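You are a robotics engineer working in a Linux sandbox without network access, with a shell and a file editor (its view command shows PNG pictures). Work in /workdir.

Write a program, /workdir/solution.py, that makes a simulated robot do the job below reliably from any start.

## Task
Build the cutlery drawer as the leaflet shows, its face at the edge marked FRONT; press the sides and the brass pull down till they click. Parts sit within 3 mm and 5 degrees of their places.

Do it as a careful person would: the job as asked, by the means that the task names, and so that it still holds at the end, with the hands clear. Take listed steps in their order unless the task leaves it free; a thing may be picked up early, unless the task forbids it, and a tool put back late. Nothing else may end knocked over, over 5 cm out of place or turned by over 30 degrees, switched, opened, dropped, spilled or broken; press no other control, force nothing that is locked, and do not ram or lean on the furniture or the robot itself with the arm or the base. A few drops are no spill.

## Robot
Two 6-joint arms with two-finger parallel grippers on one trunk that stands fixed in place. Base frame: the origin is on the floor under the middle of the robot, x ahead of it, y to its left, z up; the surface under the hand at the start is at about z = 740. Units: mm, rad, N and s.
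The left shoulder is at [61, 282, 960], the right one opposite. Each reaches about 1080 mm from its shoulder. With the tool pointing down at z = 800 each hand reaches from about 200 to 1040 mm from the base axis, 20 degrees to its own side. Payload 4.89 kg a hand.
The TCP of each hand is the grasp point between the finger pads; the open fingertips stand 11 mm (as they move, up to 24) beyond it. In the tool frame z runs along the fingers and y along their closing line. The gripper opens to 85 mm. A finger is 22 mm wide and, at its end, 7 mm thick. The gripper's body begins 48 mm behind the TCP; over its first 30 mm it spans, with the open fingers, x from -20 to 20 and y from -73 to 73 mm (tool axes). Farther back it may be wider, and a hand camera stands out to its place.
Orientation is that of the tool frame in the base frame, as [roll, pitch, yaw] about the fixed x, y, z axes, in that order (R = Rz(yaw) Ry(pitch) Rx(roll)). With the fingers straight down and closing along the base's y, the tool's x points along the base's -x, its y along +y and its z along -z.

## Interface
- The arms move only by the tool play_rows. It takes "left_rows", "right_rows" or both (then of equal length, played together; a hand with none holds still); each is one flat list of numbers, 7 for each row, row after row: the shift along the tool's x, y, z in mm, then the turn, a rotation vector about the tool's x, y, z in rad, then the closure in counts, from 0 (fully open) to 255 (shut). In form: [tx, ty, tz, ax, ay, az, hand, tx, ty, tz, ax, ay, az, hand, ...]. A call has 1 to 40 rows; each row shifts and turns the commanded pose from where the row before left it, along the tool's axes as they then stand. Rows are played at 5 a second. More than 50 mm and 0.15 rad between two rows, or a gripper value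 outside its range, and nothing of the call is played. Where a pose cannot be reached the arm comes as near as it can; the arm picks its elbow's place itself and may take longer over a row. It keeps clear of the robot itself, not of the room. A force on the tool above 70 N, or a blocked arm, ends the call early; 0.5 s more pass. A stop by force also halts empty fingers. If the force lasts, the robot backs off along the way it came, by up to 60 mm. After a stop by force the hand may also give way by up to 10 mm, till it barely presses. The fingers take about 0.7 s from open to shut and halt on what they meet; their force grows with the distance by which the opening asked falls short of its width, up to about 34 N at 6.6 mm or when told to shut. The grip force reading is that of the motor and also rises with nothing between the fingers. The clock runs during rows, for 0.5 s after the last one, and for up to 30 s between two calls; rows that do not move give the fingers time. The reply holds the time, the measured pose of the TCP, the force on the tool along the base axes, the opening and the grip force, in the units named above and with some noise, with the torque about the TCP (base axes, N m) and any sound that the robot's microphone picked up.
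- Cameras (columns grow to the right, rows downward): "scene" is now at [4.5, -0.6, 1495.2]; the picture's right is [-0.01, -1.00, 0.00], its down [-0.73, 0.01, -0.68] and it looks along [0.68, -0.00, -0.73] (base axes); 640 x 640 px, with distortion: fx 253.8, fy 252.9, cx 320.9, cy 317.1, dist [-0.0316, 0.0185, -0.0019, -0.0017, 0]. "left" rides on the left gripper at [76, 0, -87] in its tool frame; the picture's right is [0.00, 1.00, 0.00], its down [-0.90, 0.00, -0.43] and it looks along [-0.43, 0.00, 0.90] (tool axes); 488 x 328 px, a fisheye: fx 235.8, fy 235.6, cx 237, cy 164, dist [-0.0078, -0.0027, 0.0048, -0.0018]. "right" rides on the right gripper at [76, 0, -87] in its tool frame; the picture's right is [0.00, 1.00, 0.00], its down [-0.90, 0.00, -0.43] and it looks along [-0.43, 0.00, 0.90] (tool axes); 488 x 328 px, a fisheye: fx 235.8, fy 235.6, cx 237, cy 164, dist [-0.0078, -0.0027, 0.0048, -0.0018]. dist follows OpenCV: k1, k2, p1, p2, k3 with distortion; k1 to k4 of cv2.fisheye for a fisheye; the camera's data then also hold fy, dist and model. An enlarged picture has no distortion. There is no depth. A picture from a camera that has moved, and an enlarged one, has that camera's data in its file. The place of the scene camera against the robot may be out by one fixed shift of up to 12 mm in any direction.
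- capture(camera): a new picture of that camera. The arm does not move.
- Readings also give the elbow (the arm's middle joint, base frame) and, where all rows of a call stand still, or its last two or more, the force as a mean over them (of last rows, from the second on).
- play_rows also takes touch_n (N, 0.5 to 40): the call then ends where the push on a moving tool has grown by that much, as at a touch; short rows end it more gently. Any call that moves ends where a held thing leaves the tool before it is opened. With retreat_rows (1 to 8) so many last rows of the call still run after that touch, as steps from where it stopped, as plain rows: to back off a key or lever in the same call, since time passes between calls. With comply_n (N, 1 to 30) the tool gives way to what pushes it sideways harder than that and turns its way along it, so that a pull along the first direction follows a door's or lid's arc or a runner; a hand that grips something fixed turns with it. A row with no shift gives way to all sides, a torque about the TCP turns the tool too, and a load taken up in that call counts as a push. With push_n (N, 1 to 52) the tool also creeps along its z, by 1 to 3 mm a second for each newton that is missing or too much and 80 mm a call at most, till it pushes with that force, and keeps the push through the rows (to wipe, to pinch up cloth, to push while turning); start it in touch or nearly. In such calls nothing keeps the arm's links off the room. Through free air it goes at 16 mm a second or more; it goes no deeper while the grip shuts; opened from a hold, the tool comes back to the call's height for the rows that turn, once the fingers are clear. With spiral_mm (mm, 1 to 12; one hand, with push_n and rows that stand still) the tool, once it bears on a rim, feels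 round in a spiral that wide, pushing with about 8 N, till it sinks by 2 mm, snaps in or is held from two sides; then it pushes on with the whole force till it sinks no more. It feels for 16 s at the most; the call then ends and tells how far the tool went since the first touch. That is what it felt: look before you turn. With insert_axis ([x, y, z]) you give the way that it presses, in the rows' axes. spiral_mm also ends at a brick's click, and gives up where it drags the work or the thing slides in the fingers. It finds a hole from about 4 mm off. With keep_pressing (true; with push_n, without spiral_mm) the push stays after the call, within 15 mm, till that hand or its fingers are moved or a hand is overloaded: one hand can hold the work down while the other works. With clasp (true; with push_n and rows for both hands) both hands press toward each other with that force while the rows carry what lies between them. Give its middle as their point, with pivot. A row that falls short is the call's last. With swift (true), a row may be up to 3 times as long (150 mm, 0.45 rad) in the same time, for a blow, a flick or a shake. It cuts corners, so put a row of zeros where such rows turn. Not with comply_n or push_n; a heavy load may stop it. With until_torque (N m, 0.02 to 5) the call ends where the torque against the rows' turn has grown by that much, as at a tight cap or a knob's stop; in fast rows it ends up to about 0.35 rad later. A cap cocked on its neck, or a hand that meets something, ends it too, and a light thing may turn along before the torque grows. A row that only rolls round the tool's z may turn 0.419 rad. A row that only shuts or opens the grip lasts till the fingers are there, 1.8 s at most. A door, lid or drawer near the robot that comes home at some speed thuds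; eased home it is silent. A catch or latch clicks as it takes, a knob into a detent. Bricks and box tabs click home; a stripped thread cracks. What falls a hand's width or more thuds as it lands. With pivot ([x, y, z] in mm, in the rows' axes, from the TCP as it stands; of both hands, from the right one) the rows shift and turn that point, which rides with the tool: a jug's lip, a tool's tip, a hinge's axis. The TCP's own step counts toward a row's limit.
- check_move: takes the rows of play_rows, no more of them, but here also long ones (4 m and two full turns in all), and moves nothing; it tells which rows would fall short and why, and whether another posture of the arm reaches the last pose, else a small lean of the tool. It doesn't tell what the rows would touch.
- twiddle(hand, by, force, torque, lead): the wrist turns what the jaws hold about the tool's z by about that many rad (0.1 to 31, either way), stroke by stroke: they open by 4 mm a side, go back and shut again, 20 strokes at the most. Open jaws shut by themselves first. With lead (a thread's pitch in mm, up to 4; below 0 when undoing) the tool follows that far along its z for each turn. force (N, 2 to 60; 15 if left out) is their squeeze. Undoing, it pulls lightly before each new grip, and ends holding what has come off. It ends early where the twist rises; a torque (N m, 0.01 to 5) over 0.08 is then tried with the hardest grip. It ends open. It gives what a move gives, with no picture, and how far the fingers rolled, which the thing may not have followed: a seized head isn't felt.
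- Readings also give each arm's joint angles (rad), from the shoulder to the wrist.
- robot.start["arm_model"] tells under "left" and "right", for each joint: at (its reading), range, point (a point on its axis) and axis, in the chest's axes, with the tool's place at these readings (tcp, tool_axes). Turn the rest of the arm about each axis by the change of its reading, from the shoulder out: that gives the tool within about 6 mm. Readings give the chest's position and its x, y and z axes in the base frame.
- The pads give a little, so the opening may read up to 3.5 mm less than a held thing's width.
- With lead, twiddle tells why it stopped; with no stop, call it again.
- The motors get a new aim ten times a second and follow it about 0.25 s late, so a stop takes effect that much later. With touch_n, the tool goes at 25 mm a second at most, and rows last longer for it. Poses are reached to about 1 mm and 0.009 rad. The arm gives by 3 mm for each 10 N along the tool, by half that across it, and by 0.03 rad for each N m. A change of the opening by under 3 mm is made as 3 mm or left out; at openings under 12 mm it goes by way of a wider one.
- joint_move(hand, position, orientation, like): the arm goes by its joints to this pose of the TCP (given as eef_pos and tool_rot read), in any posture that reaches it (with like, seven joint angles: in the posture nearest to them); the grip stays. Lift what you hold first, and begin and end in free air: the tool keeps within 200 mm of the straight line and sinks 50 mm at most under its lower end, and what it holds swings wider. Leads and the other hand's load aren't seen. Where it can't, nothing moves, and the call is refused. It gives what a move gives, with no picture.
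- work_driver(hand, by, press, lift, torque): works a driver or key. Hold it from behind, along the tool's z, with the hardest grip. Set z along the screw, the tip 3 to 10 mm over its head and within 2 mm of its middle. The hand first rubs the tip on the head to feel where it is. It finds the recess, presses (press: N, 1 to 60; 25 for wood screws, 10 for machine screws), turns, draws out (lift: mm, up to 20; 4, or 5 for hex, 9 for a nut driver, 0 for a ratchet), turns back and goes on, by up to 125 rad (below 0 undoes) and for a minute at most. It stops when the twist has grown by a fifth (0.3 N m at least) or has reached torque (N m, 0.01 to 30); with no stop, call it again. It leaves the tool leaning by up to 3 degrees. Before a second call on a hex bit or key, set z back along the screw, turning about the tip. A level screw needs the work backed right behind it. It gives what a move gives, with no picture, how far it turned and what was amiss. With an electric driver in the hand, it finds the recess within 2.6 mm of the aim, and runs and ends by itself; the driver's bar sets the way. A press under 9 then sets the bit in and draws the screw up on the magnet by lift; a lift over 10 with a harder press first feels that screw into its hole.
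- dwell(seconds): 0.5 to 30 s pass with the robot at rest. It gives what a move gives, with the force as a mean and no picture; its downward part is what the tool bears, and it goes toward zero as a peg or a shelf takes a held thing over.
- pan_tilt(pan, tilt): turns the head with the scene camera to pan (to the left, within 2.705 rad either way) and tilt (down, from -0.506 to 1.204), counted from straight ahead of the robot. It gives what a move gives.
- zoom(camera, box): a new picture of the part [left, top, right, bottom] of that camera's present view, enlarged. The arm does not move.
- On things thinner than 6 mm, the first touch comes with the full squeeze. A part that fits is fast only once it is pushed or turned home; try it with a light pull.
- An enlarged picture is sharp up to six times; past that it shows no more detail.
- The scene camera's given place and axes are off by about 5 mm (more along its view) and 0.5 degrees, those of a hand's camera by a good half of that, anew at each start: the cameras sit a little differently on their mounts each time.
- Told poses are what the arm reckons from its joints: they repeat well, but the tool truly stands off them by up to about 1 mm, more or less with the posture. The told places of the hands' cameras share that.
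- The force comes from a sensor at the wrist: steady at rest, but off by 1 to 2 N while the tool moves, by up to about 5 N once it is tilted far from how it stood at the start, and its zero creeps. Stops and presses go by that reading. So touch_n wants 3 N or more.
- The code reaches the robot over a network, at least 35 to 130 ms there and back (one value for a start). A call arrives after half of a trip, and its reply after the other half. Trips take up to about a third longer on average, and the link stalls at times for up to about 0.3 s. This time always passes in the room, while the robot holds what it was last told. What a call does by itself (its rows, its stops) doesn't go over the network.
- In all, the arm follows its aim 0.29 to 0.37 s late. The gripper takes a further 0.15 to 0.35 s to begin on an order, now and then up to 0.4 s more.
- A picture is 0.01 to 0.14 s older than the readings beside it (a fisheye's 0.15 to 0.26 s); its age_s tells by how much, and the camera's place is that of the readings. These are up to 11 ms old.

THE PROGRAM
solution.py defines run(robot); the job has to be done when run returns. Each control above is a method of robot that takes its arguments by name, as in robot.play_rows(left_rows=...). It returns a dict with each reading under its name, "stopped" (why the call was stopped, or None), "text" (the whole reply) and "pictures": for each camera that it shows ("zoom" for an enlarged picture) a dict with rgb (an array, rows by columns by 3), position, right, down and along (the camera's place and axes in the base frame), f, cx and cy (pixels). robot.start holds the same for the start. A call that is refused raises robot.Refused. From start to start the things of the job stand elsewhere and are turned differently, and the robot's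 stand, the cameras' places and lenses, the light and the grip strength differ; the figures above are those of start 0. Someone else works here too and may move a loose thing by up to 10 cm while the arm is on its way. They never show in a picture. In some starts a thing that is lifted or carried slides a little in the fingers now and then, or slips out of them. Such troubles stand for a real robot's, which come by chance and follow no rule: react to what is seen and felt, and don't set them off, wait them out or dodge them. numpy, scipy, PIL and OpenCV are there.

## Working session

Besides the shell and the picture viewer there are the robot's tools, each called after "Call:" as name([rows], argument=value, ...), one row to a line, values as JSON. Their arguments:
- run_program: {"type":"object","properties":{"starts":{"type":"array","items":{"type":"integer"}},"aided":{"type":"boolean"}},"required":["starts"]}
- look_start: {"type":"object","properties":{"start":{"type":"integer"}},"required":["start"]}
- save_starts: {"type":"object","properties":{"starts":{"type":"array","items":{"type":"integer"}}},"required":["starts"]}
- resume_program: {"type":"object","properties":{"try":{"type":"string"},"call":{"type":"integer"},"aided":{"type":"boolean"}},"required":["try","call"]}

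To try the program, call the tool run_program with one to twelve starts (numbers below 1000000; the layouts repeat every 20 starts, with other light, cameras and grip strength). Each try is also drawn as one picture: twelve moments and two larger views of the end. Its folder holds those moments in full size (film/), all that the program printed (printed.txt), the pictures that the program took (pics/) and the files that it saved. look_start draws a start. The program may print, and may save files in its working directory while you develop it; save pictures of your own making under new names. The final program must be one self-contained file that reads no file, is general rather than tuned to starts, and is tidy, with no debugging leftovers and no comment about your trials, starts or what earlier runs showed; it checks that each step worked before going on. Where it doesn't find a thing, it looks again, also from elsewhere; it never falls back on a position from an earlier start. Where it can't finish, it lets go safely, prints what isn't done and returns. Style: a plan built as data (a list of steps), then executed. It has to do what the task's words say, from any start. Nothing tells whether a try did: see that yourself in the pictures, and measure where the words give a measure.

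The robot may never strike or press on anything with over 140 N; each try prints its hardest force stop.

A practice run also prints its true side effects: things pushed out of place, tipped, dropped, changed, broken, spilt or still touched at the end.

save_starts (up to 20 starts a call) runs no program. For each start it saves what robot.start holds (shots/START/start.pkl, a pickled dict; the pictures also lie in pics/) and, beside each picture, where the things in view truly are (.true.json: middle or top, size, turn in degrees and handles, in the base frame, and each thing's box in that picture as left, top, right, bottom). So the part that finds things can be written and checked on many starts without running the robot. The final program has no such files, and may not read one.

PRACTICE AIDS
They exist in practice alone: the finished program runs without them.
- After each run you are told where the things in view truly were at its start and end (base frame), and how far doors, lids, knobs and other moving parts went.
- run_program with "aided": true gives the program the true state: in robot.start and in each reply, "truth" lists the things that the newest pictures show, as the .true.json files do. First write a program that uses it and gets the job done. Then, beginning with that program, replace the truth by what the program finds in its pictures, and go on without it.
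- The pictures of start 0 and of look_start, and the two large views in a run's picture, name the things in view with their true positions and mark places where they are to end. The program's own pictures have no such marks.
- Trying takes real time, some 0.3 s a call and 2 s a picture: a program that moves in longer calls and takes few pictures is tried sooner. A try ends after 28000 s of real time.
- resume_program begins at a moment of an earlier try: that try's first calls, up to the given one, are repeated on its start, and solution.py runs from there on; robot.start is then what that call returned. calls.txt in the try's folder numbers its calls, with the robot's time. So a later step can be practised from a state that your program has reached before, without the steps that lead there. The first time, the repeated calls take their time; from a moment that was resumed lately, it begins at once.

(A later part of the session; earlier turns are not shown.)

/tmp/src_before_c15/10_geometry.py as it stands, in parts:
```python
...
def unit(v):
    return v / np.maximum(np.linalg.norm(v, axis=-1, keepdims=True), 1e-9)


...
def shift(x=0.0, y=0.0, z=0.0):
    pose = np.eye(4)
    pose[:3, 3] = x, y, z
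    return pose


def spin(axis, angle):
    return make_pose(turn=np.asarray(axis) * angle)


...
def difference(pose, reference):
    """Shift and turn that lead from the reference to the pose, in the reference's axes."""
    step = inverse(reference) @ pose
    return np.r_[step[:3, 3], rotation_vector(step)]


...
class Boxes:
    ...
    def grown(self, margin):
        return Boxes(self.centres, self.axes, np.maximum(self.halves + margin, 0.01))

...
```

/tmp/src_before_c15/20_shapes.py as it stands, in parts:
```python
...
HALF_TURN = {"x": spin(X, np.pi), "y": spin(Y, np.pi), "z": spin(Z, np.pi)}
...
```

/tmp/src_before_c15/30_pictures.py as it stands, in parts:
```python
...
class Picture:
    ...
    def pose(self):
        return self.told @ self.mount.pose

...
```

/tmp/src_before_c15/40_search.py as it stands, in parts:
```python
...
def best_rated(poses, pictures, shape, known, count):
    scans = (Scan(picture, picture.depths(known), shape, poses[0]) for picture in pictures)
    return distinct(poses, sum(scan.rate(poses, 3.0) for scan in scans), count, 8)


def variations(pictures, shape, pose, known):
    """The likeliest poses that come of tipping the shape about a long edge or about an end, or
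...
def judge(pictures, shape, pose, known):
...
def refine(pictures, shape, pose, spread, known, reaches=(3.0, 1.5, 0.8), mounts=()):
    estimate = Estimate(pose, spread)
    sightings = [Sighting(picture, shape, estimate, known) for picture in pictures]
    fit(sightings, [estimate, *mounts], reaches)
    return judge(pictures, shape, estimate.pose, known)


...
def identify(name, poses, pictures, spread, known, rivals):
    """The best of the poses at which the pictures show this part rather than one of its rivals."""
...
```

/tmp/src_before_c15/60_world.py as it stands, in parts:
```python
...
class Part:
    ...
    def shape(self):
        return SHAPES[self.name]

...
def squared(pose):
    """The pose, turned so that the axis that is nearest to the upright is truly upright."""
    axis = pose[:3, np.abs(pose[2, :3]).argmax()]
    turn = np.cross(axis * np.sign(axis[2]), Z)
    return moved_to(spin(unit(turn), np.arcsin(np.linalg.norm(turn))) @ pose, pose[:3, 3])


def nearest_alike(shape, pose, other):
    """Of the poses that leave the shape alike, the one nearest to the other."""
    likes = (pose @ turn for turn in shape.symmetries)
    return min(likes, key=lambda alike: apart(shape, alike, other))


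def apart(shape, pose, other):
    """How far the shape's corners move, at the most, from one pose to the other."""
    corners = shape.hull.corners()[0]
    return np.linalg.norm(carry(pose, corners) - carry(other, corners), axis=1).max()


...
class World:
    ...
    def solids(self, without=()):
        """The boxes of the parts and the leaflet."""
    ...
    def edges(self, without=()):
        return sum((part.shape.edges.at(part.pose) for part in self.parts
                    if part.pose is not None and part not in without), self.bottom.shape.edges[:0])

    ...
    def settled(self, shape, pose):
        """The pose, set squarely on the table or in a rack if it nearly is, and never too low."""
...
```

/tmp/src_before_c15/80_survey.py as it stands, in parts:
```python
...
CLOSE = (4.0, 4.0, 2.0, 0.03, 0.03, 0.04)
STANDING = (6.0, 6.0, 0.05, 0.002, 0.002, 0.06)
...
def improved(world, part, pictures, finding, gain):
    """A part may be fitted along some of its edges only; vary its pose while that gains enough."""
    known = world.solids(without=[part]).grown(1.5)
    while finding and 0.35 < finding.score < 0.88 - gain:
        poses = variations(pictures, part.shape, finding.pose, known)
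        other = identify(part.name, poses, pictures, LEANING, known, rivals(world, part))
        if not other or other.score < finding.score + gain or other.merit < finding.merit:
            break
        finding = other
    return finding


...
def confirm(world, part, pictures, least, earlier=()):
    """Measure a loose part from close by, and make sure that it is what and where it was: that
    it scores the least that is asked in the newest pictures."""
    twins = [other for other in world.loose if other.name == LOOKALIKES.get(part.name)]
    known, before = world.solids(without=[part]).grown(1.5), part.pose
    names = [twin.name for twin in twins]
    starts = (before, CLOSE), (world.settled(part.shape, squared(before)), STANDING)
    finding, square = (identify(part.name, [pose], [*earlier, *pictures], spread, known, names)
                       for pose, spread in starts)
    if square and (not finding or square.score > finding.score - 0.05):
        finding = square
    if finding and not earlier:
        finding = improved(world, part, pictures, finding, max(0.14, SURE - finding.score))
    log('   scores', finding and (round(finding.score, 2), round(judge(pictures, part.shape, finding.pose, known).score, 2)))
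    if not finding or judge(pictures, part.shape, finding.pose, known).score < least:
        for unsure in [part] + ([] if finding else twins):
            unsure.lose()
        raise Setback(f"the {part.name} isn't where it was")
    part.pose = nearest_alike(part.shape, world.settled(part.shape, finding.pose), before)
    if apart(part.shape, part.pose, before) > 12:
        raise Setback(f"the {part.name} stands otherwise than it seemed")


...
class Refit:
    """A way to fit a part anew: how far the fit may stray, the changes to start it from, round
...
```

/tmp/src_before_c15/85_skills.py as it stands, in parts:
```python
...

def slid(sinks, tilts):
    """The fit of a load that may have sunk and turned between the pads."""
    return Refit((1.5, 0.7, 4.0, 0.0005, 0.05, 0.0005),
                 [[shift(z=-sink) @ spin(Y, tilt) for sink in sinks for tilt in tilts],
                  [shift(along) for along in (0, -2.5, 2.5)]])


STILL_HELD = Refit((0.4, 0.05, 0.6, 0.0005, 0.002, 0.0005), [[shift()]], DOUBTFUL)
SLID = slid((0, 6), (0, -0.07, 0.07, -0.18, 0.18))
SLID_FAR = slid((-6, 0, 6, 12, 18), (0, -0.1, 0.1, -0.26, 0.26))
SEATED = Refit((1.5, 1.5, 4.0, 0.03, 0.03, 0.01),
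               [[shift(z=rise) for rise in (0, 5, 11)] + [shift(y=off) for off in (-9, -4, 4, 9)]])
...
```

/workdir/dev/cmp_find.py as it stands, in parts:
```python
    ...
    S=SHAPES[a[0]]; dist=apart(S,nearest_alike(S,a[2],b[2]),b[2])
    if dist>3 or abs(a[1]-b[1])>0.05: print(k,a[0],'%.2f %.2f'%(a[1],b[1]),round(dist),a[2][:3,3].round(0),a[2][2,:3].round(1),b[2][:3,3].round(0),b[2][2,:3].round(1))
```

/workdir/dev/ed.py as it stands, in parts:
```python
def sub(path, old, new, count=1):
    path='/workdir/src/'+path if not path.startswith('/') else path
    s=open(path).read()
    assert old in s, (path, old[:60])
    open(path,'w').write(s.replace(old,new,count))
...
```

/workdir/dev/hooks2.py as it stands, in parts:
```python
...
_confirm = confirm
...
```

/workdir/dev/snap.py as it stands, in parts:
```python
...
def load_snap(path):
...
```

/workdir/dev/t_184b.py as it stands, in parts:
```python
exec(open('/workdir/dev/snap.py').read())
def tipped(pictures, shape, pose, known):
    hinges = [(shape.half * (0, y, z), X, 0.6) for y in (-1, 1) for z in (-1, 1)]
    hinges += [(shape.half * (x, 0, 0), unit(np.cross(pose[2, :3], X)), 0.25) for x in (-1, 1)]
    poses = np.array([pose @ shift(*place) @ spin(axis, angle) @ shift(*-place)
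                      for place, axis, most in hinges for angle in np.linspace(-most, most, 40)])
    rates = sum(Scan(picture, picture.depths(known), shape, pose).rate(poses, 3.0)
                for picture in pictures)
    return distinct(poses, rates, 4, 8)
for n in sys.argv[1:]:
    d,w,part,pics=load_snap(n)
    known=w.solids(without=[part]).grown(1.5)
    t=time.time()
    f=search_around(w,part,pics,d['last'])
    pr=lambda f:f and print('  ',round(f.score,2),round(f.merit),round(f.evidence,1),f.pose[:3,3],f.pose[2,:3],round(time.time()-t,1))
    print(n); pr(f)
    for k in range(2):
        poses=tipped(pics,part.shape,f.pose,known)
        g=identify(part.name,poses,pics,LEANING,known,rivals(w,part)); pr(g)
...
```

```bash
cd /workdir && ls runs/043_start248 | grep -E "snap_(28|29|30)" ; cat dev/snap.py; cat dev/t_show.py; cat dev/hooks2.py | head -70
```

```text
snap_286_measure.pkl
snap_290_confirm.pkl
snap_292_confirm.pkl
snap_300_measure.pkl
snap_304_measure.pkl
exec(open('/workdir/dev/common.py').read())
@lru_cache(maxsize=2)
def first_pics(run):
    try: s=pickle.load(open(sorted(glob.glob(f'/workdir/runs/{run}/state_*.pkl'))[0],'rb'))['start']
    except Exception: return {}
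    link=FakeLink(s); arms=joined(Arm(link,h).boxes(JOINT_CAPS) for h in HANDS)
    return {c:Picture(s['pictures'][c],Estimate(np.eye(4),SCENE_DRIFT),arms) for c in s['pictures']}
def load_snap(path):
    if not path.startswith('/'):
        r,n=path.split(':'); path=glob.glob(f'/workdir/runs/{r}/snap_{int(n):03d}_*.pkl')[0]
    d=pickle.load(open(path,'rb'))
    w=World([s.part for s in ASSEMBLY])
    for p,(n,pose,seat_) in zip(w.parts+[w.leaflet],d['parts']): p.name,p.pose,p.seat=n,pose,seat_
    w.racks=Boxes(*d['racks']); w.table=d['table']
    pics=[]; first=first_pics(path.split('/')[3])
    for data,c,m,a in d['pics']:
        p=Picture(data,Estimate(m,SCENE_DRIFT),Boxes(*a),first.get(c)); p.cam=c; p.drifts=c=='scene'; pics.append(p)
    w.parts[d['part']].last_pose=d['last'] if len(w.racks) else None
    return d,w,w.parts[d['part']],pics
def overlay(w,part,p,up=1,drawer=True):
    S=[Sighting(p,part.shape,Estimate(part.pose,RESTING),w.solids(without=[part]).grown(.5))] if part.pose is not None else []
    if drawer: S.append(Sighting(p,w.drawer(),Estimate(w.bottom.pose,RESTING),w.solids(without=w.built).grown(3)))
    return draw(S,up)
# montage of the pictures of find-snaps: RUN:CALL[:i,j]
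exec(open('/workdir/dev/snap.py').read())
ims=[]
for a in sys.argv[1:]:
    r,n,*idx=a.split(':')
    d,w,part,pics=load_snap(f'{r}:{n}')
    for i in (map(int,idx[0].split(',')) if idx else [1]):
        im=np.ascontiguousarray(overlay(w,part,pics[i],1,False) if part.pose is not None else pics[i].rgb)
        s=480/max(im.shape[:2]); im=cv2.resize(im,None,fx=s,fy=s); o=np.zeros((480,480,3),np.uint8); o[:im.shape[0],:im.shape[1]]=im[:480,:480]
        cv2.putText(o,f'{r[-7:]}:{n}:{i}',(4,16),0,0.55,(255,255,0),2); ims.append(o)
while len(ims)%3: ims.append(np.zeros((480,480,3),np.uint8))
cv2.imwrite('/workdir/pics/v.png',np.vstack([np.hstack(ims[i:i+3]) for i in range(0,len(ims),3)])[...,::-1])
# ---- tracing ----
CELL = []
def _truth(): return CELL[0].link.readings.get('truth') or []
def _now(): return '%.0f' % CELL[0].link.readings['time_s']
CALLS=[0]
_call = Link.call
def _call2(self, control, **a):
    CALLS[0] += 1
    r = _call(self, control, **a)
    h = r['text'].partition('heard:')[2].strip()
    if h or (r['stopped'] and 'as was asked' not in r['stopped']): log('   call', CALLS[0], control, '|', (r['stopped'] or '')[:90], '| heard', h)
    return r
Link.call = _call2
_init = Cell.__init__
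def _init2(self, *a):
    _init(self, *a); CELL.append(self)
Cell.__init__ = _init2
SHOTS = []
_pic = Cell.picture
def _pic2(self, data, camera):
    p = _pic(self, data, camera); p.data, p.cam, p.n = data, camera, CALLS[0]; return p
Cell.picture = _pic2
def trace(name, after=None):
    f = globals()[name]
    @__import__('functools').wraps(f)
    def g(*a, **k):
        log(f'[{_now()}s #{CALLS[0]} cpu{time.process_time():.0f}]', name, *[getattr(x, 'name', None) or getattr(x, 'part', None) or getattr(x, 'side', '') for x in a if not isinstance(x,(Cell,World))])
        r = f(*a, **k)
        if after: after(r, *a)
        return r
    globals()[name] = g
def _e(part):
    e = err(part, _truth()) if part.pose is not None else None
    return None if e is None else (e * K6).round(1)
def _snap(tag, world, part, pictures):
    pickle.dump(dict(tag=tag, part=world.parts.index(part), last=part.last_pose, truth=_truth(), pics=[(p.data, p.cam, p.mount.pose, (p.arms.centres, p.arms.axes, p.arms.halves)) for p in pictures],
        parts=[(p.name, p.pose, p.seat) for p in world.parts + [world.leaflet]], racks=(world.racks.centres, world.racks.axes, world.racks.halves), table=world.table, tools=[a.pose for a in CELL[0].arms]), open(f'snap_{CALLS[0]:03d}_{tag}.pkl', 'wb'))
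_confirm = confirm
def confirm(world, part, pictures, least, earlier=()):
    b = part.pose; _snap('confirm', world, part, [*earlier, *pictures])
    _confirm(world, part, pictures, least, earlier)
    log('   confirm', (difference(part.pose, b) * K6).round(1), 'err', _e(part))
_mp = measure_part
def measure_part(world, part, pictures, pivot, searches, drawer):
    b = part.pose; _snap('measure', world, part, pictures)
    r = _mp(world, part, pictures, pivot, searches, drawer)
    e = err(world.bottom, _truth())
    log('   part %.2f' % r, (difference(part.pose, b) * K6).round(1), 'err', _e(part), *(['drawer', (difference(world.bottom.pose, LASTB[0]) * K6).round(1)[[0,1,5]], 'err', None if e is None else e[:3].round(1)] if drawer else []))
    return r
_sa = search_around
def search_around(world, part, pictures, near, before):
    keep, part.last_pose = part.last_pose, near; _snap('find', world, part, pictures); part.last_pose = keep
    r = _sa(world, part, pictures, near, before)
    if r: log('   at', r.pose[:3,3], 'up', r.pose[2,:3], 'err', _e(Part(part.name, r.pose)))
    return r
LASTB=[None]
_md = measure_drawer
def measure_drawer(world, pictures, *a):
    LASTB[0] = world.bottom.pose
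    return _md(world, pictures, *a)
for _n in ('survey', 'prepare', 'build_in', 'find', 'look_for', 'pick', 'set_down', 'insert', 'press', 'inspect', 'drag', 'hand_over', 'get_clear', 'park', 'secure'):
    if _n in globals(): trace(_n)
def _state(cell):
    w = cell.world
    return dict(parts=[(p.pose, p.seat, p.last_pose) for p in w.parts + [w.leaflet]], racks=(w.racks.centres, w.racks.axes, w.racks.halves), table=w.table,
        mounts={k: m.pose for k, m in cell.mounts.items()}, closures=[a.closure for a in cell.arms], aims=[a.aim for a in cell.arms], start=START[0])
START = []
_persist = persist
def persist(cell, action, *a):
    index = next((i for i, p in enumerate(PLAN) if p[1] is action and p[2:] == a), len(PLAN))
```

```bash
cd /workdir && cat src/40_search.py
```

```text
# ---------------------------------------------------------------------------------------------
# The search for a shape whose pose is not known
# ---------------------------------------------------------------------------------------------

RESTING = (6.0, 6.0, 0.7, 0.004, 0.004, 0.06)
LEANING = (8.0, 8.0, 10.0, 0.12, 0.12, 0.08)
FAR_REACHES = (10.0, 5.0, 2.5, 1.2, 0.8)
TIE = 2.0
LOOKALIKES = {"inner front": "back", "back": "inner front",
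              "left side": "right side", "right side": "left side"}


class Scan:
    """Rates many poses of a shape at once against one picture.  The rest is the shape's pose
    but for its place on the table and its turn about the upright."""

    def __init__(self, picture, depths, shape, rest):
        self.picture, self.depths, self.rest = picture, depths, rest
        self.random = np.random.default_rng(0)
        self.coloured = picture.colours[shape.colour]
        edges, up = shape.edges, rest[2, :3]
        open_above = ~shape.boxes.grown(-1.2).hide(2000 * up, edges.points + 1.5 * up)
        upper = ((unit(edges.normals) @ up).max(1) > 0.4) & open_above
        self.upper_edges = edges[upper & (np.abs(edges.tangents @ up) < 0.8)].at(rest)
        self.probes = (edges[self.random.choice(np.flatnonzero(upper), 56)]
                       + edges[self.random.choice(np.flatnonzero(~upper), 32)])
        self.weights = np.r_[np.ones(56), np.full(32, 0.6)]

    def guesses(self, region):
        """Poses that lay one of the shape's upper edges on an edge of the right colour."""
        picture = self.picture
        pixels, across, _ = picture.ridges
        columns, rows = pixels.T
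        patches = cv2.erode(np.uint8(self.coloured), np.ones((3, 3), np.uint8))
        tops = picture.on_level(pixels, self.upper_edges.points[:, 2].max())
        wanted = ((cv2.dilate(patches, np.ones((7, 7), np.uint8))[rows, columns] > 0)
                  & (np.linalg.norm(tops - picture.eye, axis=1) < self.depths[rows, columns])
                  & within(region, tops))
        count = min(4 * wanted.sum(), 3000)
        if count < 100:
            return np.zeros((0, 4, 4))
        chosen = self.random.choice(np.flatnonzero(wanted), count)
        edges = self.upper_edges[self.random.integers(len(self.upper_edges.points), size=count)]
        pixels, along = pixels[chosen], across[chosen] @ [[0, 1], [-1, 0]]
        first = picture.on_level(pixels, edges.points[:, 2:])
        planes = np.cross(picture.rays(pixels), picture.rays(pixels + along)).T
        ways = edges.tangents.T
        cosines = -planes[2] * ways[2] / (np.hypot(*planes[:2]) * np.hypot(*ways[:2]))
        yaws = (np.arctan2(*planes[1::-1]) - np.arctan2(*ways[1::-1])
                + np.arccos(np.clip(cosines, -1, 1)) * self.random.choice((-1, 1), count))
        turns = Rotation.from_rotvec(yaws[:, None] * Z).as_matrix()
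        poses = np.tile(self.rest, (count, 1, 1))
        poses[:, :3, :3] = turns @ self.rest[:3, :3]
        poses[:, :2, 3] = (first - (turns @ edges.points[..., None])[..., 0])[:, :2]
        return poses[np.argsort(-self.rate(poses, 6.0, slice(0, 72, 4)))[:400]]

    def rate(self, poses, tolerance, which=slice(None)):
        """How well each pose agrees with the picture's edges and colours, from 0 to 1."""
        picture, probes, weights = self.picture, self.probes[which], self.weights[which]
        turns, places = poses[:, :3, :3].transpose(0, 2, 1), poses[:, None, :3, 3]
        eyes = ((picture.eye - places) @ poses[:, :3, :3])[:, 0]
        planes = probes.normals @ probes.points[..., None]
        facing = ((probes.normals @ eyes.T).T > planes.T).any(1)
        points = probes.points @ turns + places
        pixels = picture.project(points)
        along = picture.project(points + probes.tangents @ turns) - pixels
        inner = picture.project((probes.points - 2 * unit(probes.normals).sum(1)) @ turns + places)
        shown = picture.shows(pixels) & picture.shows(inner)
        at, inside = (tuple(np.moveaxis(np.rint(p[..., ::-1]).astype(int) * shown[..., None], 2, 0))
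                      for p in (pixels, inner))
        shown &= np.linalg.norm(points - picture.eye, axis=2) < self.depths[at]
        direction = np.rint(np.arctan2(along[..., 0], -along[..., 1]) * 8 / np.pi).astype(int) % 8
        misses = picture.ridges[2][(direction, *at)] / (4 + 4 * tolerance * picture.scale(places))
        values = np.maximum(1 - 0.7 * misses, 0.3) * (0.2 + 0.8 * self.coloured[inside])
        return (np.where(shown, values, 0.35) * facing) @ weights / (facing @ weights + 1e-6)


def climb(scans, poses, spread, tries=32):
    """Improve each pose by trying smaller and smaller random changes."""
    random = scans[0].random
    for size in (1.0, 0.6, 0.4, 0.2):
        changes = random.normal(size=(len(poses), tries, 6)) * size * np.array(spread)
        changes *= random.random(changes.shape) < 0.6
        changes[:, 0] = 0
        trials = np.repeat(poses, tries, 0)
        turns = Rotation.from_rotvec(changes[..., 3:].reshape(-1, 3)).as_matrix()
        trials[:, :3, :3] = turns @ trials[:, :3, :3]
        trials[:, :3, 3] += changes[..., :3].reshape(-1, 3)
        rates = np.mean([scan.rate(trials, 1 + 5 * size) for scan in scans], 0).reshape(-1, tries)
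        poses = trials[np.arange(len(poses)) * tries + rates.argmax(1)]
    return poses, rates.max(1)


def distinct(poses, rates, count, apart):
    """The best rated poses that differ from each other."""
    marks = np.concatenate([poses[:, :3, 3], 40 * poses[:, :3, :3].reshape(-1, 9)], 1)
    rates, chosen = rates.copy(), []
    while len(chosen) < count and rates.max(initial=0) > 0:
        chosen.append(rates.argmax())
        rates[np.linalg.norm(marks - marks[chosen[-1]], axis=1) < apart] = 0
    return poses[chosen]


def best_rated(poses, pictures, shape, known, count):
    scans = (Scan(picture, picture.depths(known), shape, poses[0]) for picture in pictures)
    return distinct(poses, sum(scan.rate(poses, 3.0) for scan in scans), count, 8)


def variations(pictures, shape, pose, known):
    """The likeliest poses that come of tipping the shape about a long edge or about an end, or
    of shifting it along its length."""
    hinges = [(shape.half * (0, y, z), X, 0.6) for y in (-1, 1) for z in (-1, 1)]
    hinges += [(shape.half * (x, 0, 0), unit(np.cross(pose[2, :3], X)), 0.25) for x in (-1, 1)]
    tipped = [pose @ shift(*place) @ spin(axis, angle) @ shift(*-place)
              for place, axis, most in hinges for angle in np.linspace(-most, most, 40)]
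    shifted = [way @ shift(side * along) for way in (pose, pose @ HALF_TURN["z"])
               for side in (-1, 1) for along in range(6, 100, 3)]
    crosswise = copy.copy(shape)
    crosswise.edges = shape.edges[np.abs(shape.edges.tangents[:, 0]) < 0.5]
    return [*best_rated(np.array(tipped), pictures, shape, known, 4),
            *best_rated(np.array(shifted), pictures, crosswise, known, 2)]


def has_room(shape, pose, known):
    """Whether the shape keeps out of the known boxes, but for a corner that may have moved one."""
    inside = np.mgrid[-0.9:0.9:9j, -0.4:0.4:2j, -0.7:0.7:3j].reshape(3, -1).T * shape.half
    return shape.boxes.at(pose).gap(known) > -7 or known.contain(carry(pose, inside)).mean() < 0.1


def floats(shape, pose, known):
    """Whether the shape rests neither on the known boxes nor on the table or a rack."""
    boxes = shape.boxes.at(pose)
    return boxes.lowest() > TABLE + 30 and boxes.gap(known) > 3


def candidates(pictures, shape, rests, spread, known, region, count):
    """The likeliest poses of the shape in a region of the table."""
    found, ratings = [np.zeros((0, 4, 4))], [np.zeros(0)]
    for picture in pictures:
        depths = picture.depths(known)
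        for rest in rests:
            scan = Scan(picture, depths, shape, rest)
            poses = scan.guesses(region)
            rates = scan.rate(poses, 5.0)
            poses = distinct(poses, rates * (rates > 0.42), 8, 12)
            if len(poses):
                poses, rates = climb([scan], poses, spread)
                found.append(poses)
                ratings.append(rates * (rates > 0.42) * within(region, poses[:, :3, 3])
                               * [has_room(shape, pose, known) for pose in poses])
    return distinct(np.concatenate(found), np.concatenate(ratings), count, 8)


def agreed(pictures, shape, poses, known, count):
    """The poses that agree best with all of the pictures, once they are moved to suit them.
    Only the first poses and those that agree best as they are get moved."""
    depths, climbed = [picture.depths(known) for picture in pictures], []

    def scans(pose):
        return [Scan(picture, depth, shape, pose) for picture, depth in zip(pictures, depths)]

    def agreement(pose):
        return sum(scan.rate(pose[None], 4.0)[0] for scan in scans(pose))

    for pose in [*poses[:20], *sorted(poses[20:], key=agreement)[-14:]]:
        roughly, _ = climb(scans(pose), pose[None], 1.5 * np.array(LEANING), 64)
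        (pose,), (rate,) = climb(scans(pose), roughly, LEANING)
        climbed.append((pose, rate * has_room(shape, pose, known)))
    return distinct(*map(np.array, zip(*climbed)), count, 8) if climbed else []


@dataclass
class Finding:
    """A fitted pose.  The score tells what share of the shape the pictures bear out, the merit
    how much that is in all, and the evidence how much its details speak for it rather than for
    a like one."""
    pose: np.ndarray
    score: float
    merit: float
    evidence: float


def judge(pictures, shape, pose, known):
    borne_out, total, evidence = 0.0, 12.0, 0.0
    for picture in pictures:
        edges, support = Sighting(picture, shape, Estimate(pose, RESTING), known).support()
        inner = edges.points - 2 * unit(edges.normals).sum(1)
        coloured = picture.at_points(picture.colours[shape.colour], inner)
        weights = (np.where((unit(edges.normals)[..., 2] > 0.4).any(1), 1.0, 0.35)
                   * np.minimum(picture.scale(edges.points), 1) ** 2
                   * (picture.at_points(picture.explained, edges.points) == 0))
        borne_out += weights @ (support * (0.5 + 0.5 * coloured))
        total += weights.sum()
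        evidence += (weights * (support - 0.4))[edges.details].sum()
    return Finding(pose, borne_out / total, borne_out - 0.33 * total, evidence)


def likeliest(findings):
    """Of the findings that fit about equally well, the one that explains the most; or None."""
    findings = list(filter(None, findings))
    least = max((finding.score for finding in findings), default=0) - 0.1
    return max((finding for finding in findings if finding.score > least),
               key=lambda finding: finding.merit, default=None)


def refine(pictures, shape, pose, spread, known, reaches=(3.0, 1.5, 0.8), mounts=()):
    estimate = Estimate(pose, spread)
    sightings = [Sighting(picture, shape, estimate, known) for picture in pictures]
    fit(sightings, [estimate, *mounts], reaches)
    return judge(pictures, shape, estimate.pose, known)


def turned_about(pose):
    """The other poses that give a part the same outline, but for those that turn it upside down."""
    return [pose @ HALF_TURN[axis] for axis in ("z" if pose[2, 2] > 0.9 else "xyz")]


def depth_in_table(shape, pose):
    return max(0, TABLE - shape.boxes.at(pose).lowest())


def identify(name, poses, pictures, spread, known, rivals):
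    """The best of the poses at which the pictures show this part rather than one of its rivals."""
    shape, findings = SHAPES[name], []
    for pose in poses:
        fitted = refine(pictures, shape, pose, spread, known)
        if spread is LEANING:
            fits = fitted, refine(pictures, shape, pose, spread, known, FAR_REACHES)
            fitted = likeliest(each for each in fits if not floats(shape, each.pose, known))
        if not fitted:
            continue
        ways = [fitted, *(judge(pictures, shape, way, known) for way in turned_about(fitted.pose))]
        best = max((way for way in ways if way.score > fitted.score - 0.2), key=lambda way: (
            way.evidence + TIE * (way is fitted) - 2 * depth_in_table(shape, way.pose)))
        if best is not fitted:
            best = refine(pictures, shape, best.pose, spread, known, (1.5, 0.8))
        others = [judge(pictures, SHAPES[rival], way.pose, known).evidence
                  for rival in rivals for way in ways]
        if has_room(shape, best.pose, known) and best.evidence + TIE > max(others, default=-np.inf):
            findings.append(best)
    return likeliest(findings)
```

```bash
cd /workdir && export OMP_NUM_THREADS=1 OPENBLAS_NUM_THREADS=1; python3 dev/t_show.py 043_start248:290:0 043_start248:292:2 043_start248:292:3 043_start248:300:0,1 043_start248:304:0 2>&1 | tail -3; python3 - <<'E'
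exec(open('/workdir/dev/snap.py').read())
for n in (290,292,300):
    d,w,part,pics=load_snap(f'043_start248:{n}')
    print(n,len(pics),part.pose[:3,3].round(1),[p.cam for p in pics],[t[:3,3].round(1) for t in d['tools']][0])
E
```

```text
    im=np.ascontiguousarray(overlay(w,part,pics[i],1,False) if part.pose is not None else pics[i].rgb)
                                           ~~~~^^^
IndexError: list index out of range
290 2 [813.5 211.3 772.5] ['left', 'left'] [813.9 211.6 904. ]
292 3 [815.7 210.5 772.5] ['left', 'left', 'left'] [816.6 210.2 824. ]
300 2 [ 748.  -147.7  867.8] ['left', 'scene'] [ 747.8 -147.7  889.3]
```

```bash
cd /workdir && export OMP_NUM_THREADS=1 OPENBLAS_NUM_THREADS=1; python3 dev/t_show.py 043_start248:290:0,1 043_start248:292:2 043_start248:300:0,1 043_start248:304:1 2>&1 | tail -3
```

```text
(no output)
```

View /workdir/pics/v.png

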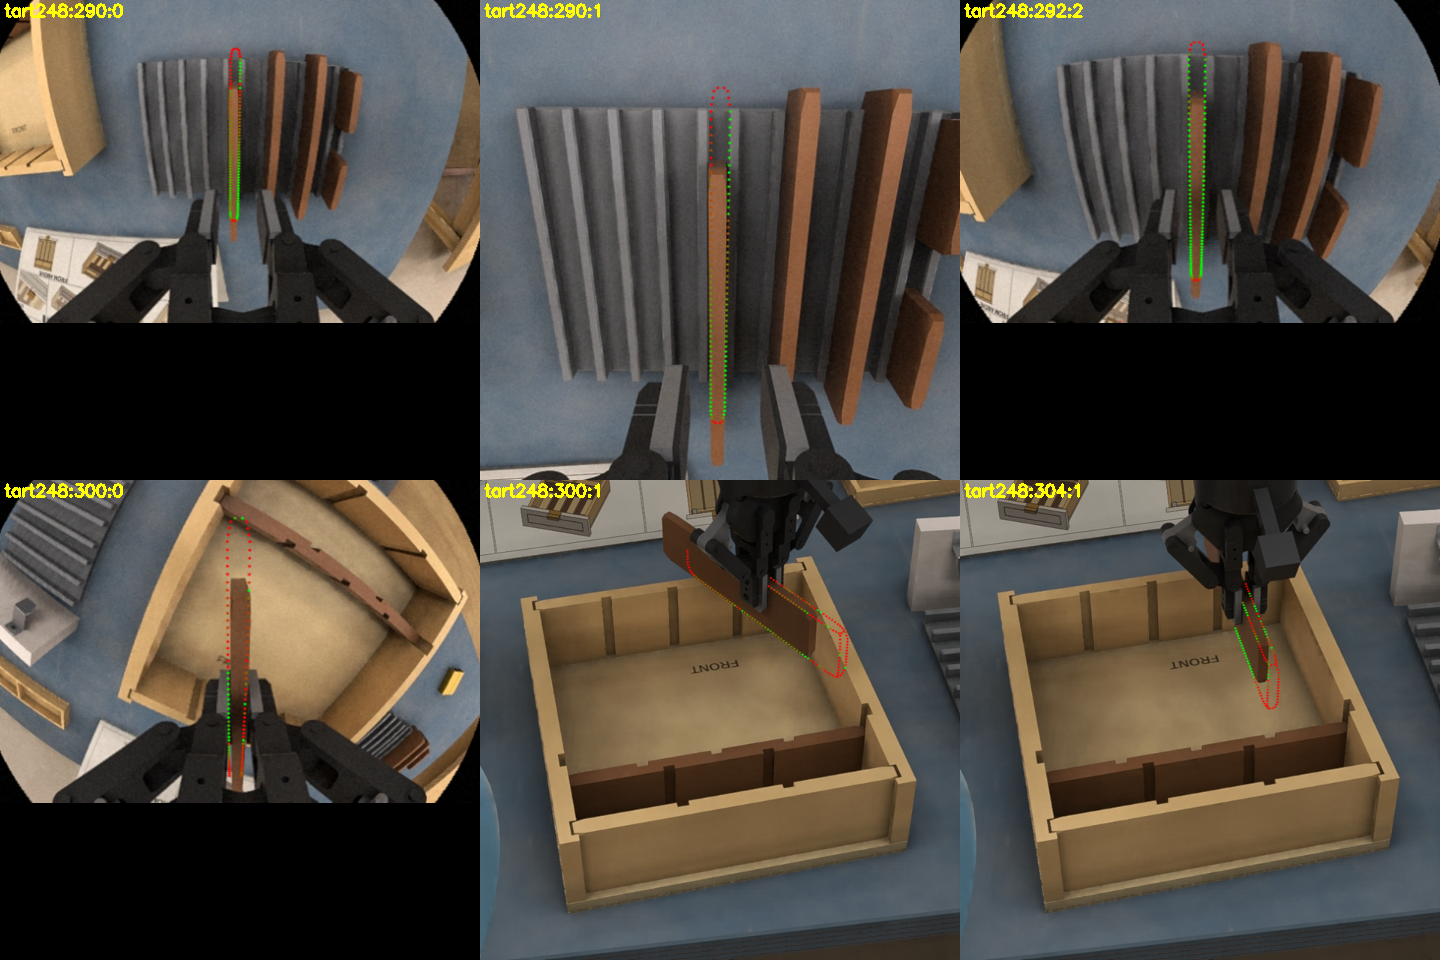

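```bash
cd /workdir && export OMP_NUM_THREADS=1 OPENBLAS_NUM_THREADS=1; cat > dev/t_len.py <<'E'
exec(open('/workdir/dev/snap.py').read())
import os
for run in sys.argv[1:]:
    files=sorted(glob.glob(f'/workdir/runs/{run}/snap_*_confirm.pkl'))
    for f in files:
        d,w,part,pics=load_snap(f)
        if len(pics)>2 or (len(pics)==2 and np.linalg.norm(pics[0].eye-pics[1].eye)>5): continue
        if not len(w.racks): continue
        known=w.solids(without=[part]).grown(1.5); shape=part.shape
        fi=identify(part.name,[part.pose],pics,CLOSE,known,[])
        if not fi: continue
        cw=copy.copy(shape); cw.edges=shape.edges[np.abs(shape.edges.tangents[:,0])<0.5]
        shifted=[fi.pose@shift(side*a) for side in (-1,1) for a in range(6,100,3)]
        ps=best_rated(np.array(shifted),pics,cw,known,2)
        o=[refine(pics,shape,p,CLOSE,known) for p in ps]
        o=[x for x in o if apart(shape,x.pose,fi.pose)>4]
        c0=judge(pics,cw,fi.pose,known).score
        if not o: print(run[-3:],os.path.basename(f)[5:8],part.name,'%.2f %.2f'%(fi.score,c0),'none'); continue
        o=max(o,key=lambda x:x.merit)
        print(run[-3:],os.path.basename(f)[5:8],part.name.replace(' ','_'),'%.2f %.2f %.0f'%(fi.score,c0,fi.merit),'| %.2f %.2f %.0f'%(o.score,judge(pics,cw,o.pose,known).score,o.merit),'%.0f'%difference(o.pose,fi.pose)[0],flush=True)
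E
(python3 dev/t_len.py $(ls runs | grep -E '^(031|042)') > /tmp/len1.txt 2>&1 &); python3 dev/t_len.py $(ls runs | grep -E '^(032|043)') > /tmp/len2.txt 2>&1; sleep 20; cat /tmp/len1.txt /tmp/len2.txt | wc -l; cat /tmp/len1.txt /tmp/len2.txt | awk '$7=="|" && $8>$4-0.03' | head -50
```

```text
615
200 484 till 0.55 0.00 64 | 0.90 0.80 161 51
201 147 inner_front 0.83 0.46 91 | 0.81 0.34 87 -7
201 421 face 0.76 0.27 93 | 0.74 0.19 88 -8
203 090 left_side 0.83 0.29 89 | 0.84 0.42 94 -6
204 050 till 0.65 0.03 47 | 0.75 0.09 56 42
204 060 till 0.64 0.00 45 | 0.74 0.08 56 41
204 077 till 0.67 0.00 49 | 0.77 0.15 61 34
204 088 till 0.67 0.00 50 | 0.78 0.16 64 24
204 107 till 0.63 0.00 43 | 0.74 0.11 56 44
204 118 till 0.65 0.03 47 | 0.79 0.20 65 30
209 100 right_side 0.80 0.27 91 | 0.78 0.13 68 -68
233 405 face 0.77 0.33 93 | 0.75 0.06 75 -45
233 419 face 0.77 0.31 94 | 0.76 0.06 77 -42
234 192 cross_divider 0.89 0.80 145 | 0.88 0.76 110 -58
241 066 left_side 0.85 0.34 99 | 0.86 0.31 99 -5
241 414 face 0.77 0.47 96 | 0.77 0.40 94 -3
246 690 face 0.69 0.07 82 | 0.84 0.53 120 27
214 233 cross_divider 0.88 0.77 141 | 0.88 0.75 107 -58
239 136 inner_front 0.81 0.42 89 | 0.80 0.26 68 59
244 172 right_side 0.58 0.27 46 | 0.56 0.15 36 -68
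244 207 inner_front 0.81 0.45 86 | 0.79 0.23 66 58
248 290 long_divider 0.77 0.04 109 | 0.90 0.37 140 31
```

```bash
cd /workdir && cat /tmp/len1.txt /tmp/len2.txt | awk '$7=="|" && $10>=$6-2 && $8>$4-0.1' | head -30; grep -A8 "^STEP 2 " runs/031_start203/log.txt | cut -c1-120; sed -n '/^def fit/,/^class\|^# ---/p' src/30_pictures.py
```

```text
200 484 till 0.55 0.00 64 | 0.90 0.80 161 51
201 372 short_divider 0.27 0.02 -6 | 0.19 0.00 -7 -99
203 090 left_side 0.83 0.29 89 | 0.84 0.42 94 -6
204 050 till 0.65 0.03 47 | 0.75 0.09 56 42
204 060 till 0.64 0.00 45 | 0.74 0.08 56 41
204 077 till 0.67 0.00 49 | 0.77 0.15 61 34
204 088 till 0.67 0.00 50 | 0.78 0.16 64 24
204 107 till 0.63 0.00 43 | 0.74 0.11 56 44
204 118 till 0.65 0.03 47 | 0.79 0.20 65 30
241 066 left_side 0.85 0.34 99 | 0.86 0.31 99 -5
241 414 face 0.77 0.47 96 | 0.77 0.40 94 -3
246 690 face 0.69 0.07 82 | 0.84 0.53 120 27
248 290 long_divider 0.77 0.04 109 | 0.90 0.37 140 31
STEP 2 #83 left side
[248s #83 cpu122] build_in left side
[248s #83 cpu122] pick  left side
   scores (np.float64(0.78), np.float64(0.78))
   confirm [-0.4 -0.4  0.  -0.  -0.   0.5] err None
   scores (np.float64(0.81), np.float64(0.78))
   confirm [-0.8 -0.1  0.  -0.  -0.  -0.4] err None
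transfer left 4.005827734366269
[269s #96 cpu122] insert left left side 
def fit(sightings, unknowns, reaches=(3.0, 1.5, 0.8)):
    """Adjust the unknown estimates till the shapes' edges lie on those of the pictures.

    Returns how far each unknown's six numbers may still be off."""
    firmness = 1 / np.concatenate([estimate.spread for estimate in unknowns]) ** 2
    for reach in reaches:
        seen = [(sighting, sighting.visible()) for sighting in sightings]
        for _ in range(3):
            matrix = np.diag(firmness)
            side = -firmness * np.concatenate([estimate.change for estimate in unknowns])
            for sighting, edges in seen:
                if len(edges.points):
                    rows, offsets = sighting.equations(edges, reach, unknowns)
                    matrix += rows.T @ rows
                    side += rows.T @ offsets
            for estimate, step in zip(unknowns, np.linalg.solve(matrix, side).reshape(-1, 6)):
                estimate.adjust(step)
    return np.sqrt(np.diag(np.linalg.inv(matrix))).reshape(-1, 6)
```

```bash
cd /workdir && export OMP_NUM_THREADS=1 OPENBLAS_NUM_THREADS=1; python3 - <<'E'
exec(open('dev/ed.py').read())
sub('40_search.py','''def variations(pictures, shape, pose, known):
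    """The likeliest poses that come of tipping the shape about a long edge or about an end, or
    of shifting it along its length."""
    hinges = [(shape.half * (0, y, z), X, 0.6) for y in (-1, 1) for z in (-1, 1)]
    hinges += [(shape.half * (x, 0, 0), unit(np.cross(pose[2, :3], X)), 0.25) for x in (-1, 1)]
    tipped = [pose @ shift(*place) @ spin(axis, angle) @ shift(*-place)
              for place, axis, most in hinges for angle in np.linspace(-most, most, 40)]
    shifted = [way @ shift(side * along) for way in (pose, pose @ HALF_TURN["z"])
               for side in (-1, 1) for along in range(6, 100, 3)]
    crosswise = copy.copy(shape)
    crosswise.edges = shape.edges[np.abs(shape.edges.tangents[:, 0]) < 0.5]
    return [*best_rated(np.array(tipped), pictures, shape, known, 4),
            *best_rated(np.array(shifted), pictures, crosswise, known, 2)]
''','''def tipped(pictures, shape, pose, known):
    """The likeliest poses that come of tipping the shape about a long edge or about an end."""
    hinges = [(shape.half * (0, y, z), X, 0.6) for y in (-1, 1) for z in (-1, 1)]
    hinges += [(shape.half * (x, 0, 0), unit(np.cross(pose[2, :3], X)), 0.25) for x in (-1, 1)]
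    poses = [pose @ shift(*place) @ spin(axis, angle) @ shift(*-place)
             for place, axis, most in hinges for angle in np.linspace(-most, most, 40)]
    return list(best_rated(np.array(poses), pictures, shape, known, 4))


def shifted(pictures, shape, pose, known):
    """The likeliest poses that come of shifting the shape along its length."""
    poses = [way @ shift(side * along) for way in (pose, pose @ HALF_TURN["z"])
             for side in (-1, 1) for along in range(6, 100, 3)]
    crosswise = copy.copy(shape)
    crosswise.edges = shape.edges[np.abs(shape.edges.tangents[:, 0]) < 0.5]
    return list(best_rated(np.array(poses), pictures, crosswise, known, 2))
''')
sub('80_survey.py','''        poses = variations(pictures, part.shape, finding.pose, known)
''','''        poses = [pose for varied_by in (tipped, shifted)
                 for pose in varied_by(pictures, part.shape, finding.pose, known)]
''')
sub('80_survey.py','''    starts = (before, CLOSE), (world.settled(part.shape, squared(before)), STANDING)
    finding, square = (identify(part.name, [pose], [*earlier, *pictures], spread, known, names)
                       for pose, spread in starts)
''','''    poses = [before] + ([] if earlier else shifted(pictures, part.shape, before, known))
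    squares = [world.settled(part.shape, squared(pose)) for pose in poses]
    finding, square = (identify(part.name, starts, [*earlier, *pictures], spread, known, names)
                       for starts, spread in ((poses, CLOSE), (squares, STANDING)))
''')
E
cat > dev/t_len2.py <<'E'
exec(open('/workdir/dev/snap.py').read())
import os
def log(*a): pass
_sh=shifted
rng=np.random.default_rng(0)
def run_c(w,part,pics,start,new):
    global shifted
    import sys
    calls=[0]
    def first_none(*a):
        calls[0]+=1
        return [] if calls[0]==1 else _sh(*a)
    shifted=_sh if new else first_none
    keep=[(p,p.pose,p.last_pose) for p in w.parts]
    part.pose=start; msg=''
    try: confirm(w,part,pics,0.42)
    except Setback as e: msg=str(e)[-8:].replace(' ','_')
    pose=part.pose
    for p,a,b in keep: p.pose,p.last_pose=a,b
    return pose,msg
for run in sys.argv[1:]:
    for f in sorted(glob.glob(f'/workdir/runs/{run}/snap_*_confirm.pkl')):
        d,w,part,pics=load_snap(f)
        if len(pics)>2 or (len(pics)==2 and np.linalg.norm(pics[0].eye-pics[1].eye)>5) or not len(w.racks): continue
        p0=part.pose
        old,m0=run_c(w,part,pics,p0,False); new,m1=run_c(w,part,pics,p0,True)
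        def e(a,b): return -1 if a is None or b is None else apart(part.shape,nearest_alike(part.shape,a,b),b)
        out=[run[-3:],os.path.basename(f)[5:8],part.name.replace(' ','_'),'%.1f'%e(old,new),m0 or '-',m1 or '-']
        if new is not None:
            off=rng.choice((-1,1))*rng.uniform(6,45); s=new@shift(off)
            out+=['%.0f'%off,'%.1f'%e(run_c(w,part,pics,s,False)[0],new),'%.1f'%e(run_c(w,part,pics,s,True)[0],new)]
        print(*out,flush=True)
E
(timeout 560 python3 dev/t_len2.py $(ls runs | grep -E '^(042)') > /tmp/len1.txt 2>&1 &); timeout 560 python3 dev/t_len2.py $(ls -r runs | grep -E '^(043)') > /tmp/len2.txt 2>&1; cat /tmp/len1.txt /tmp/len2.txt | wc -l; cat /tmp/len1.txt /tmp/len2.txt | awk '$4>1.5 || $5!=$6' | head -30;  cat /tmp/len1.txt /tmp/len2.txt | awk 'NF==9{n++; if($8>4)o++; if($9>4)w++} END{print n,o,w}'
```

```text
297
246 804 face 3.4 - - 21 4.7 3.0
248 290 long_divider 31.5 - t_seemed -7 5.9 0.0
296 107 5
```

```bash
cd /workdir && export OMP_NUM_THREADS=1 OPENBLAS_NUM_THREADS=1; python3 - <<'E'
exec(open('dev/ed.py').read())
sub('85_skills.py','''def slid(sinks, tilts):
    """The fit of a load that may have sunk and turned between the pads."""
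    return Refit((1.5, 0.7, 4.0, 0.0005, 0.05, 0.0005),
                 [[shift(z=-sink) @ spin(Y, tilt) for sink in sinks for tilt in tilts],
                  [shift(along) for along in (0, -2.5, 2.5)]])
''','''def slid(sinks, tilts, slips):
    """The fit of a load that may have sunk, turned and slipped along between the pads."""
    return Refit((1.5, 0.7, 4.0, 0.0005, 0.05, 0.0005),
                 [[shift(z=-sink) @ spin(Y, tilt) for sink in sinks for tilt in tilts],
                  [shift(slip) for slip in slips]])
''')
sub('85_skills.py','''SLID = slid((0, 6), (0, -0.07, 0.07, -0.18, 0.18))
SLID_FAR = slid((-6, 0, 6, 12, 18), (0, -0.1, 0.1, -0.26, 0.26))
''','''SLID = slid((0, 6), (0, -0.07, 0.07, -0.18, 0.18), (0, -2.5, 2.5))
SLID_FAR = slid((-6, 0, 6, 12, 18), (0, -0.1, 0.1, -0.26, 0.26), range(-48, 49, 3))
''')
E
cat dev/hooks2.py | sed -n '70,200p'; ls dev | tr '\n' ' '; cat dev/t_meas*.py | head -40
```

```text
    index = next((i for i, p in enumerate(PLAN) if p[1] is action and p[2:] == a), len(PLAN))
    log(f'STEP {index} #{CALLS[0]}', a[0].part if a else '')
    pickle.dump(dict(_state(cell), index=index, calls=CALLS[0]), open(f'state_{index:02d}.pkl', 'wb'))
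    return _persist(cell, action, *a)
PLAN = [(n, globals()[f.__name__], *a) for n, f, *a in PLAN]
RESUME, STOP_AT, LOST = None, None, None
_run0 = run
def _run(robot):
    if not RESUME:
        START.append({k: v for k, v in robot.start.items() if k != 'truth'})
        return _run0(robot)
    s = pickle.load(open(f'/workdir/runs/{RESUME[0]}/state_{RESUME[1]:02d}.pkl', 'rb')); START.append(s['start'])
    now = dict(robot.start); robot.start = {**s['start'], **now, 'pictures': s['start']['pictures'], 'arm_model': s['start']['arm_model']}
    cell = Cell(robot, [st.part for st in ASSEMBLY]); w = cell.world; CALLS[0] = s['calls']
    for p, v in zip(w.parts + [w.leaflet], s['parts']): p.pose, p.seat, p.last_pose = v
    w.racks, w.table = Boxes(*s['racks']), s['table']
    for k, m in cell.mounts.items(): m.pose = m.prior = s['mounts'][k]
    cell.link.latched = sum(bool(p.shape.catches) for p in w.built)
    for a, c, aim in zip(cell.arms, s['closures'], s['aims']): a.closure, a.aim = c, aim
    if LOST:
        CALLS[0] = LOST[0]; p = w.next_part(LOST[1]); p.pose = shift(*LOST[2]); p.lose(); w.drawer_doubted = len(LOST) > 3
        for a in cell.arms: a.aim, a.closure = a.pose, int(round(255 * (1 - min(a.opening / 85, 1))))
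        get_clear(cell)
    for _, action, *a in PLAN[s['index']:STOP_AT]:
        if persist(cell, action, *a): break
def run(robot):
    try:
        _run(robot)
    except Exception:
        log(traceback.format_exc()); print('EXC', traceback.format_exc()[-300:])
    log('end', _now(), CALLS[0], 'cpu', time.process_time())
brief.sh build.sh cmp_find.py collect.py common.py dump.py ed.py final.sh final_err.py hooks.py hooks2.py lastpic.py lg.sh lib0.py mk_fallen.py mk_findset.py mk_leaf.py mont.py r_survey.py rect.py replay.py rims.py snap.py sv.py t_131.py t_184.py t_184b.py t_big.py t_cal.py t_cal2.py t_cal3.py t_caps.py t_col.py t_conf.py t_conf2.py t_conf6.py t_drawer.py t_ev.py t_ev2.py t_ev3.py t_face.py t_face2.py t_face3.py t_fallen.py t_find.py t_find2.py t_find3.py t_grip.py t_hand.py t_leaf.py t_len.py t_len2.py t_m2.py t_m3.py t_m4.py t_m5.py t_m6.py t_m7.py t_mask.py t_meas.py t_mem.py t_plan.py t_pull.py t_pull2.py t_rake.py t_shape.py t_show.py t_site.py t_site2.py t_site3.py t_stage.py t_stage2.py t_sym.py t_v6.py t_v7.py v1.py v2.py v3.py v4.py v5.py x_a.py x_dragtest.py x_drop.py x_p.py x_pull.py x_rake.py x_till.py exec(open('/workdir/dev/snap.py').read())
import re
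def terr(name,pose,truth):
    es=[pose[:3,3]-P[:3,3] for n,P,t in true_parts(truth) if n==name]
    return min(es,key=np.linalg.norm)
def mp(world, part, pictures, pivot, spread, stages, drawer, pen):
    known = world.solids(without=[part]).grown(0.5); best=part.pose
    for starts in stages:
        fits=[]
        for start in starts:
            estimate = Estimate(pivot @ start @ inverse(pivot) @ best, spread, pivot)
            sightings = [Sighting(picture, part.shape, estimate, known) for picture in pictures]
            fit(sightings, [estimate])
            score = judge(pictures, part.shape, estimate.pose, known).score
            fits.append((score - apart(part.shape, estimate.pose, part.pose) / 800 - pen*abs(start[0,3]), sightings))
        rating, sightings = max(fits, key=lambda fitted: fitted[0]); best=sightings[0].estimate.pose
    unknowns = [estimate for sighting in sightings + drawer for estimate in (sighting.estimate, sighting.picture.mount)]
    fit(sightings + drawer, list(dict.fromkeys(unknowns)), (1.5, 0.8))
    part.pose = sightings[0].estimate.pose
    if drawer: world.set_drawer(level(drawer[0].estimate.pose))
    return rating
XS=[shift(x) for x in (0,-2.5,2.5)]
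V=[(0.8,[SLIDES],0),(2.0,[SLIDES],0),(1.0,[SLIDES,XS],0.004),(2.0,[SLIDES,XS],0.004)]
R=[]
for r in sys.argv[1:]:
  fs=sorted(glob.glob(f'/workdir/runs/{r}/snap_*.pkl'))
  for i,f in enumerate(fs):
    if not (f.endswith('measure.pkl') and fs[i-1].endswith('confirm.pkl')): continue
    out=[]
    for sx,stages,pen in V:
        d,w,part,pics=load_snap(f)
        tool=min(d['tools'],key=lambda t:np.linalg.norm(t[:3,3]-part.pose[:3,3]))
        if np.linalg.norm(part.pose[:2,3]-w.bottom.pose[:2,3])>200 or not d['truth']: break
        m=Estimate(pics[0].mount.pose,HAND_DRIFT)
        for p in pics:
            if p.cam!='scene': p.mount=m
        pivot = tool @ shift(z=6) @ spin(Y, np.arctan2(tool[2, 0], tool[2, 2]))
        dr=measure_drawer(w,pics)
        sc=mp(w,part,pics,pivot,(sx,*HELD[1:]),stages,dr,pen)
        e=(terr(part.name,part.pose,d['truth'])-terr('bottom',w.bottom.pose,d['truth']))@part.pose[:3,:3]
```

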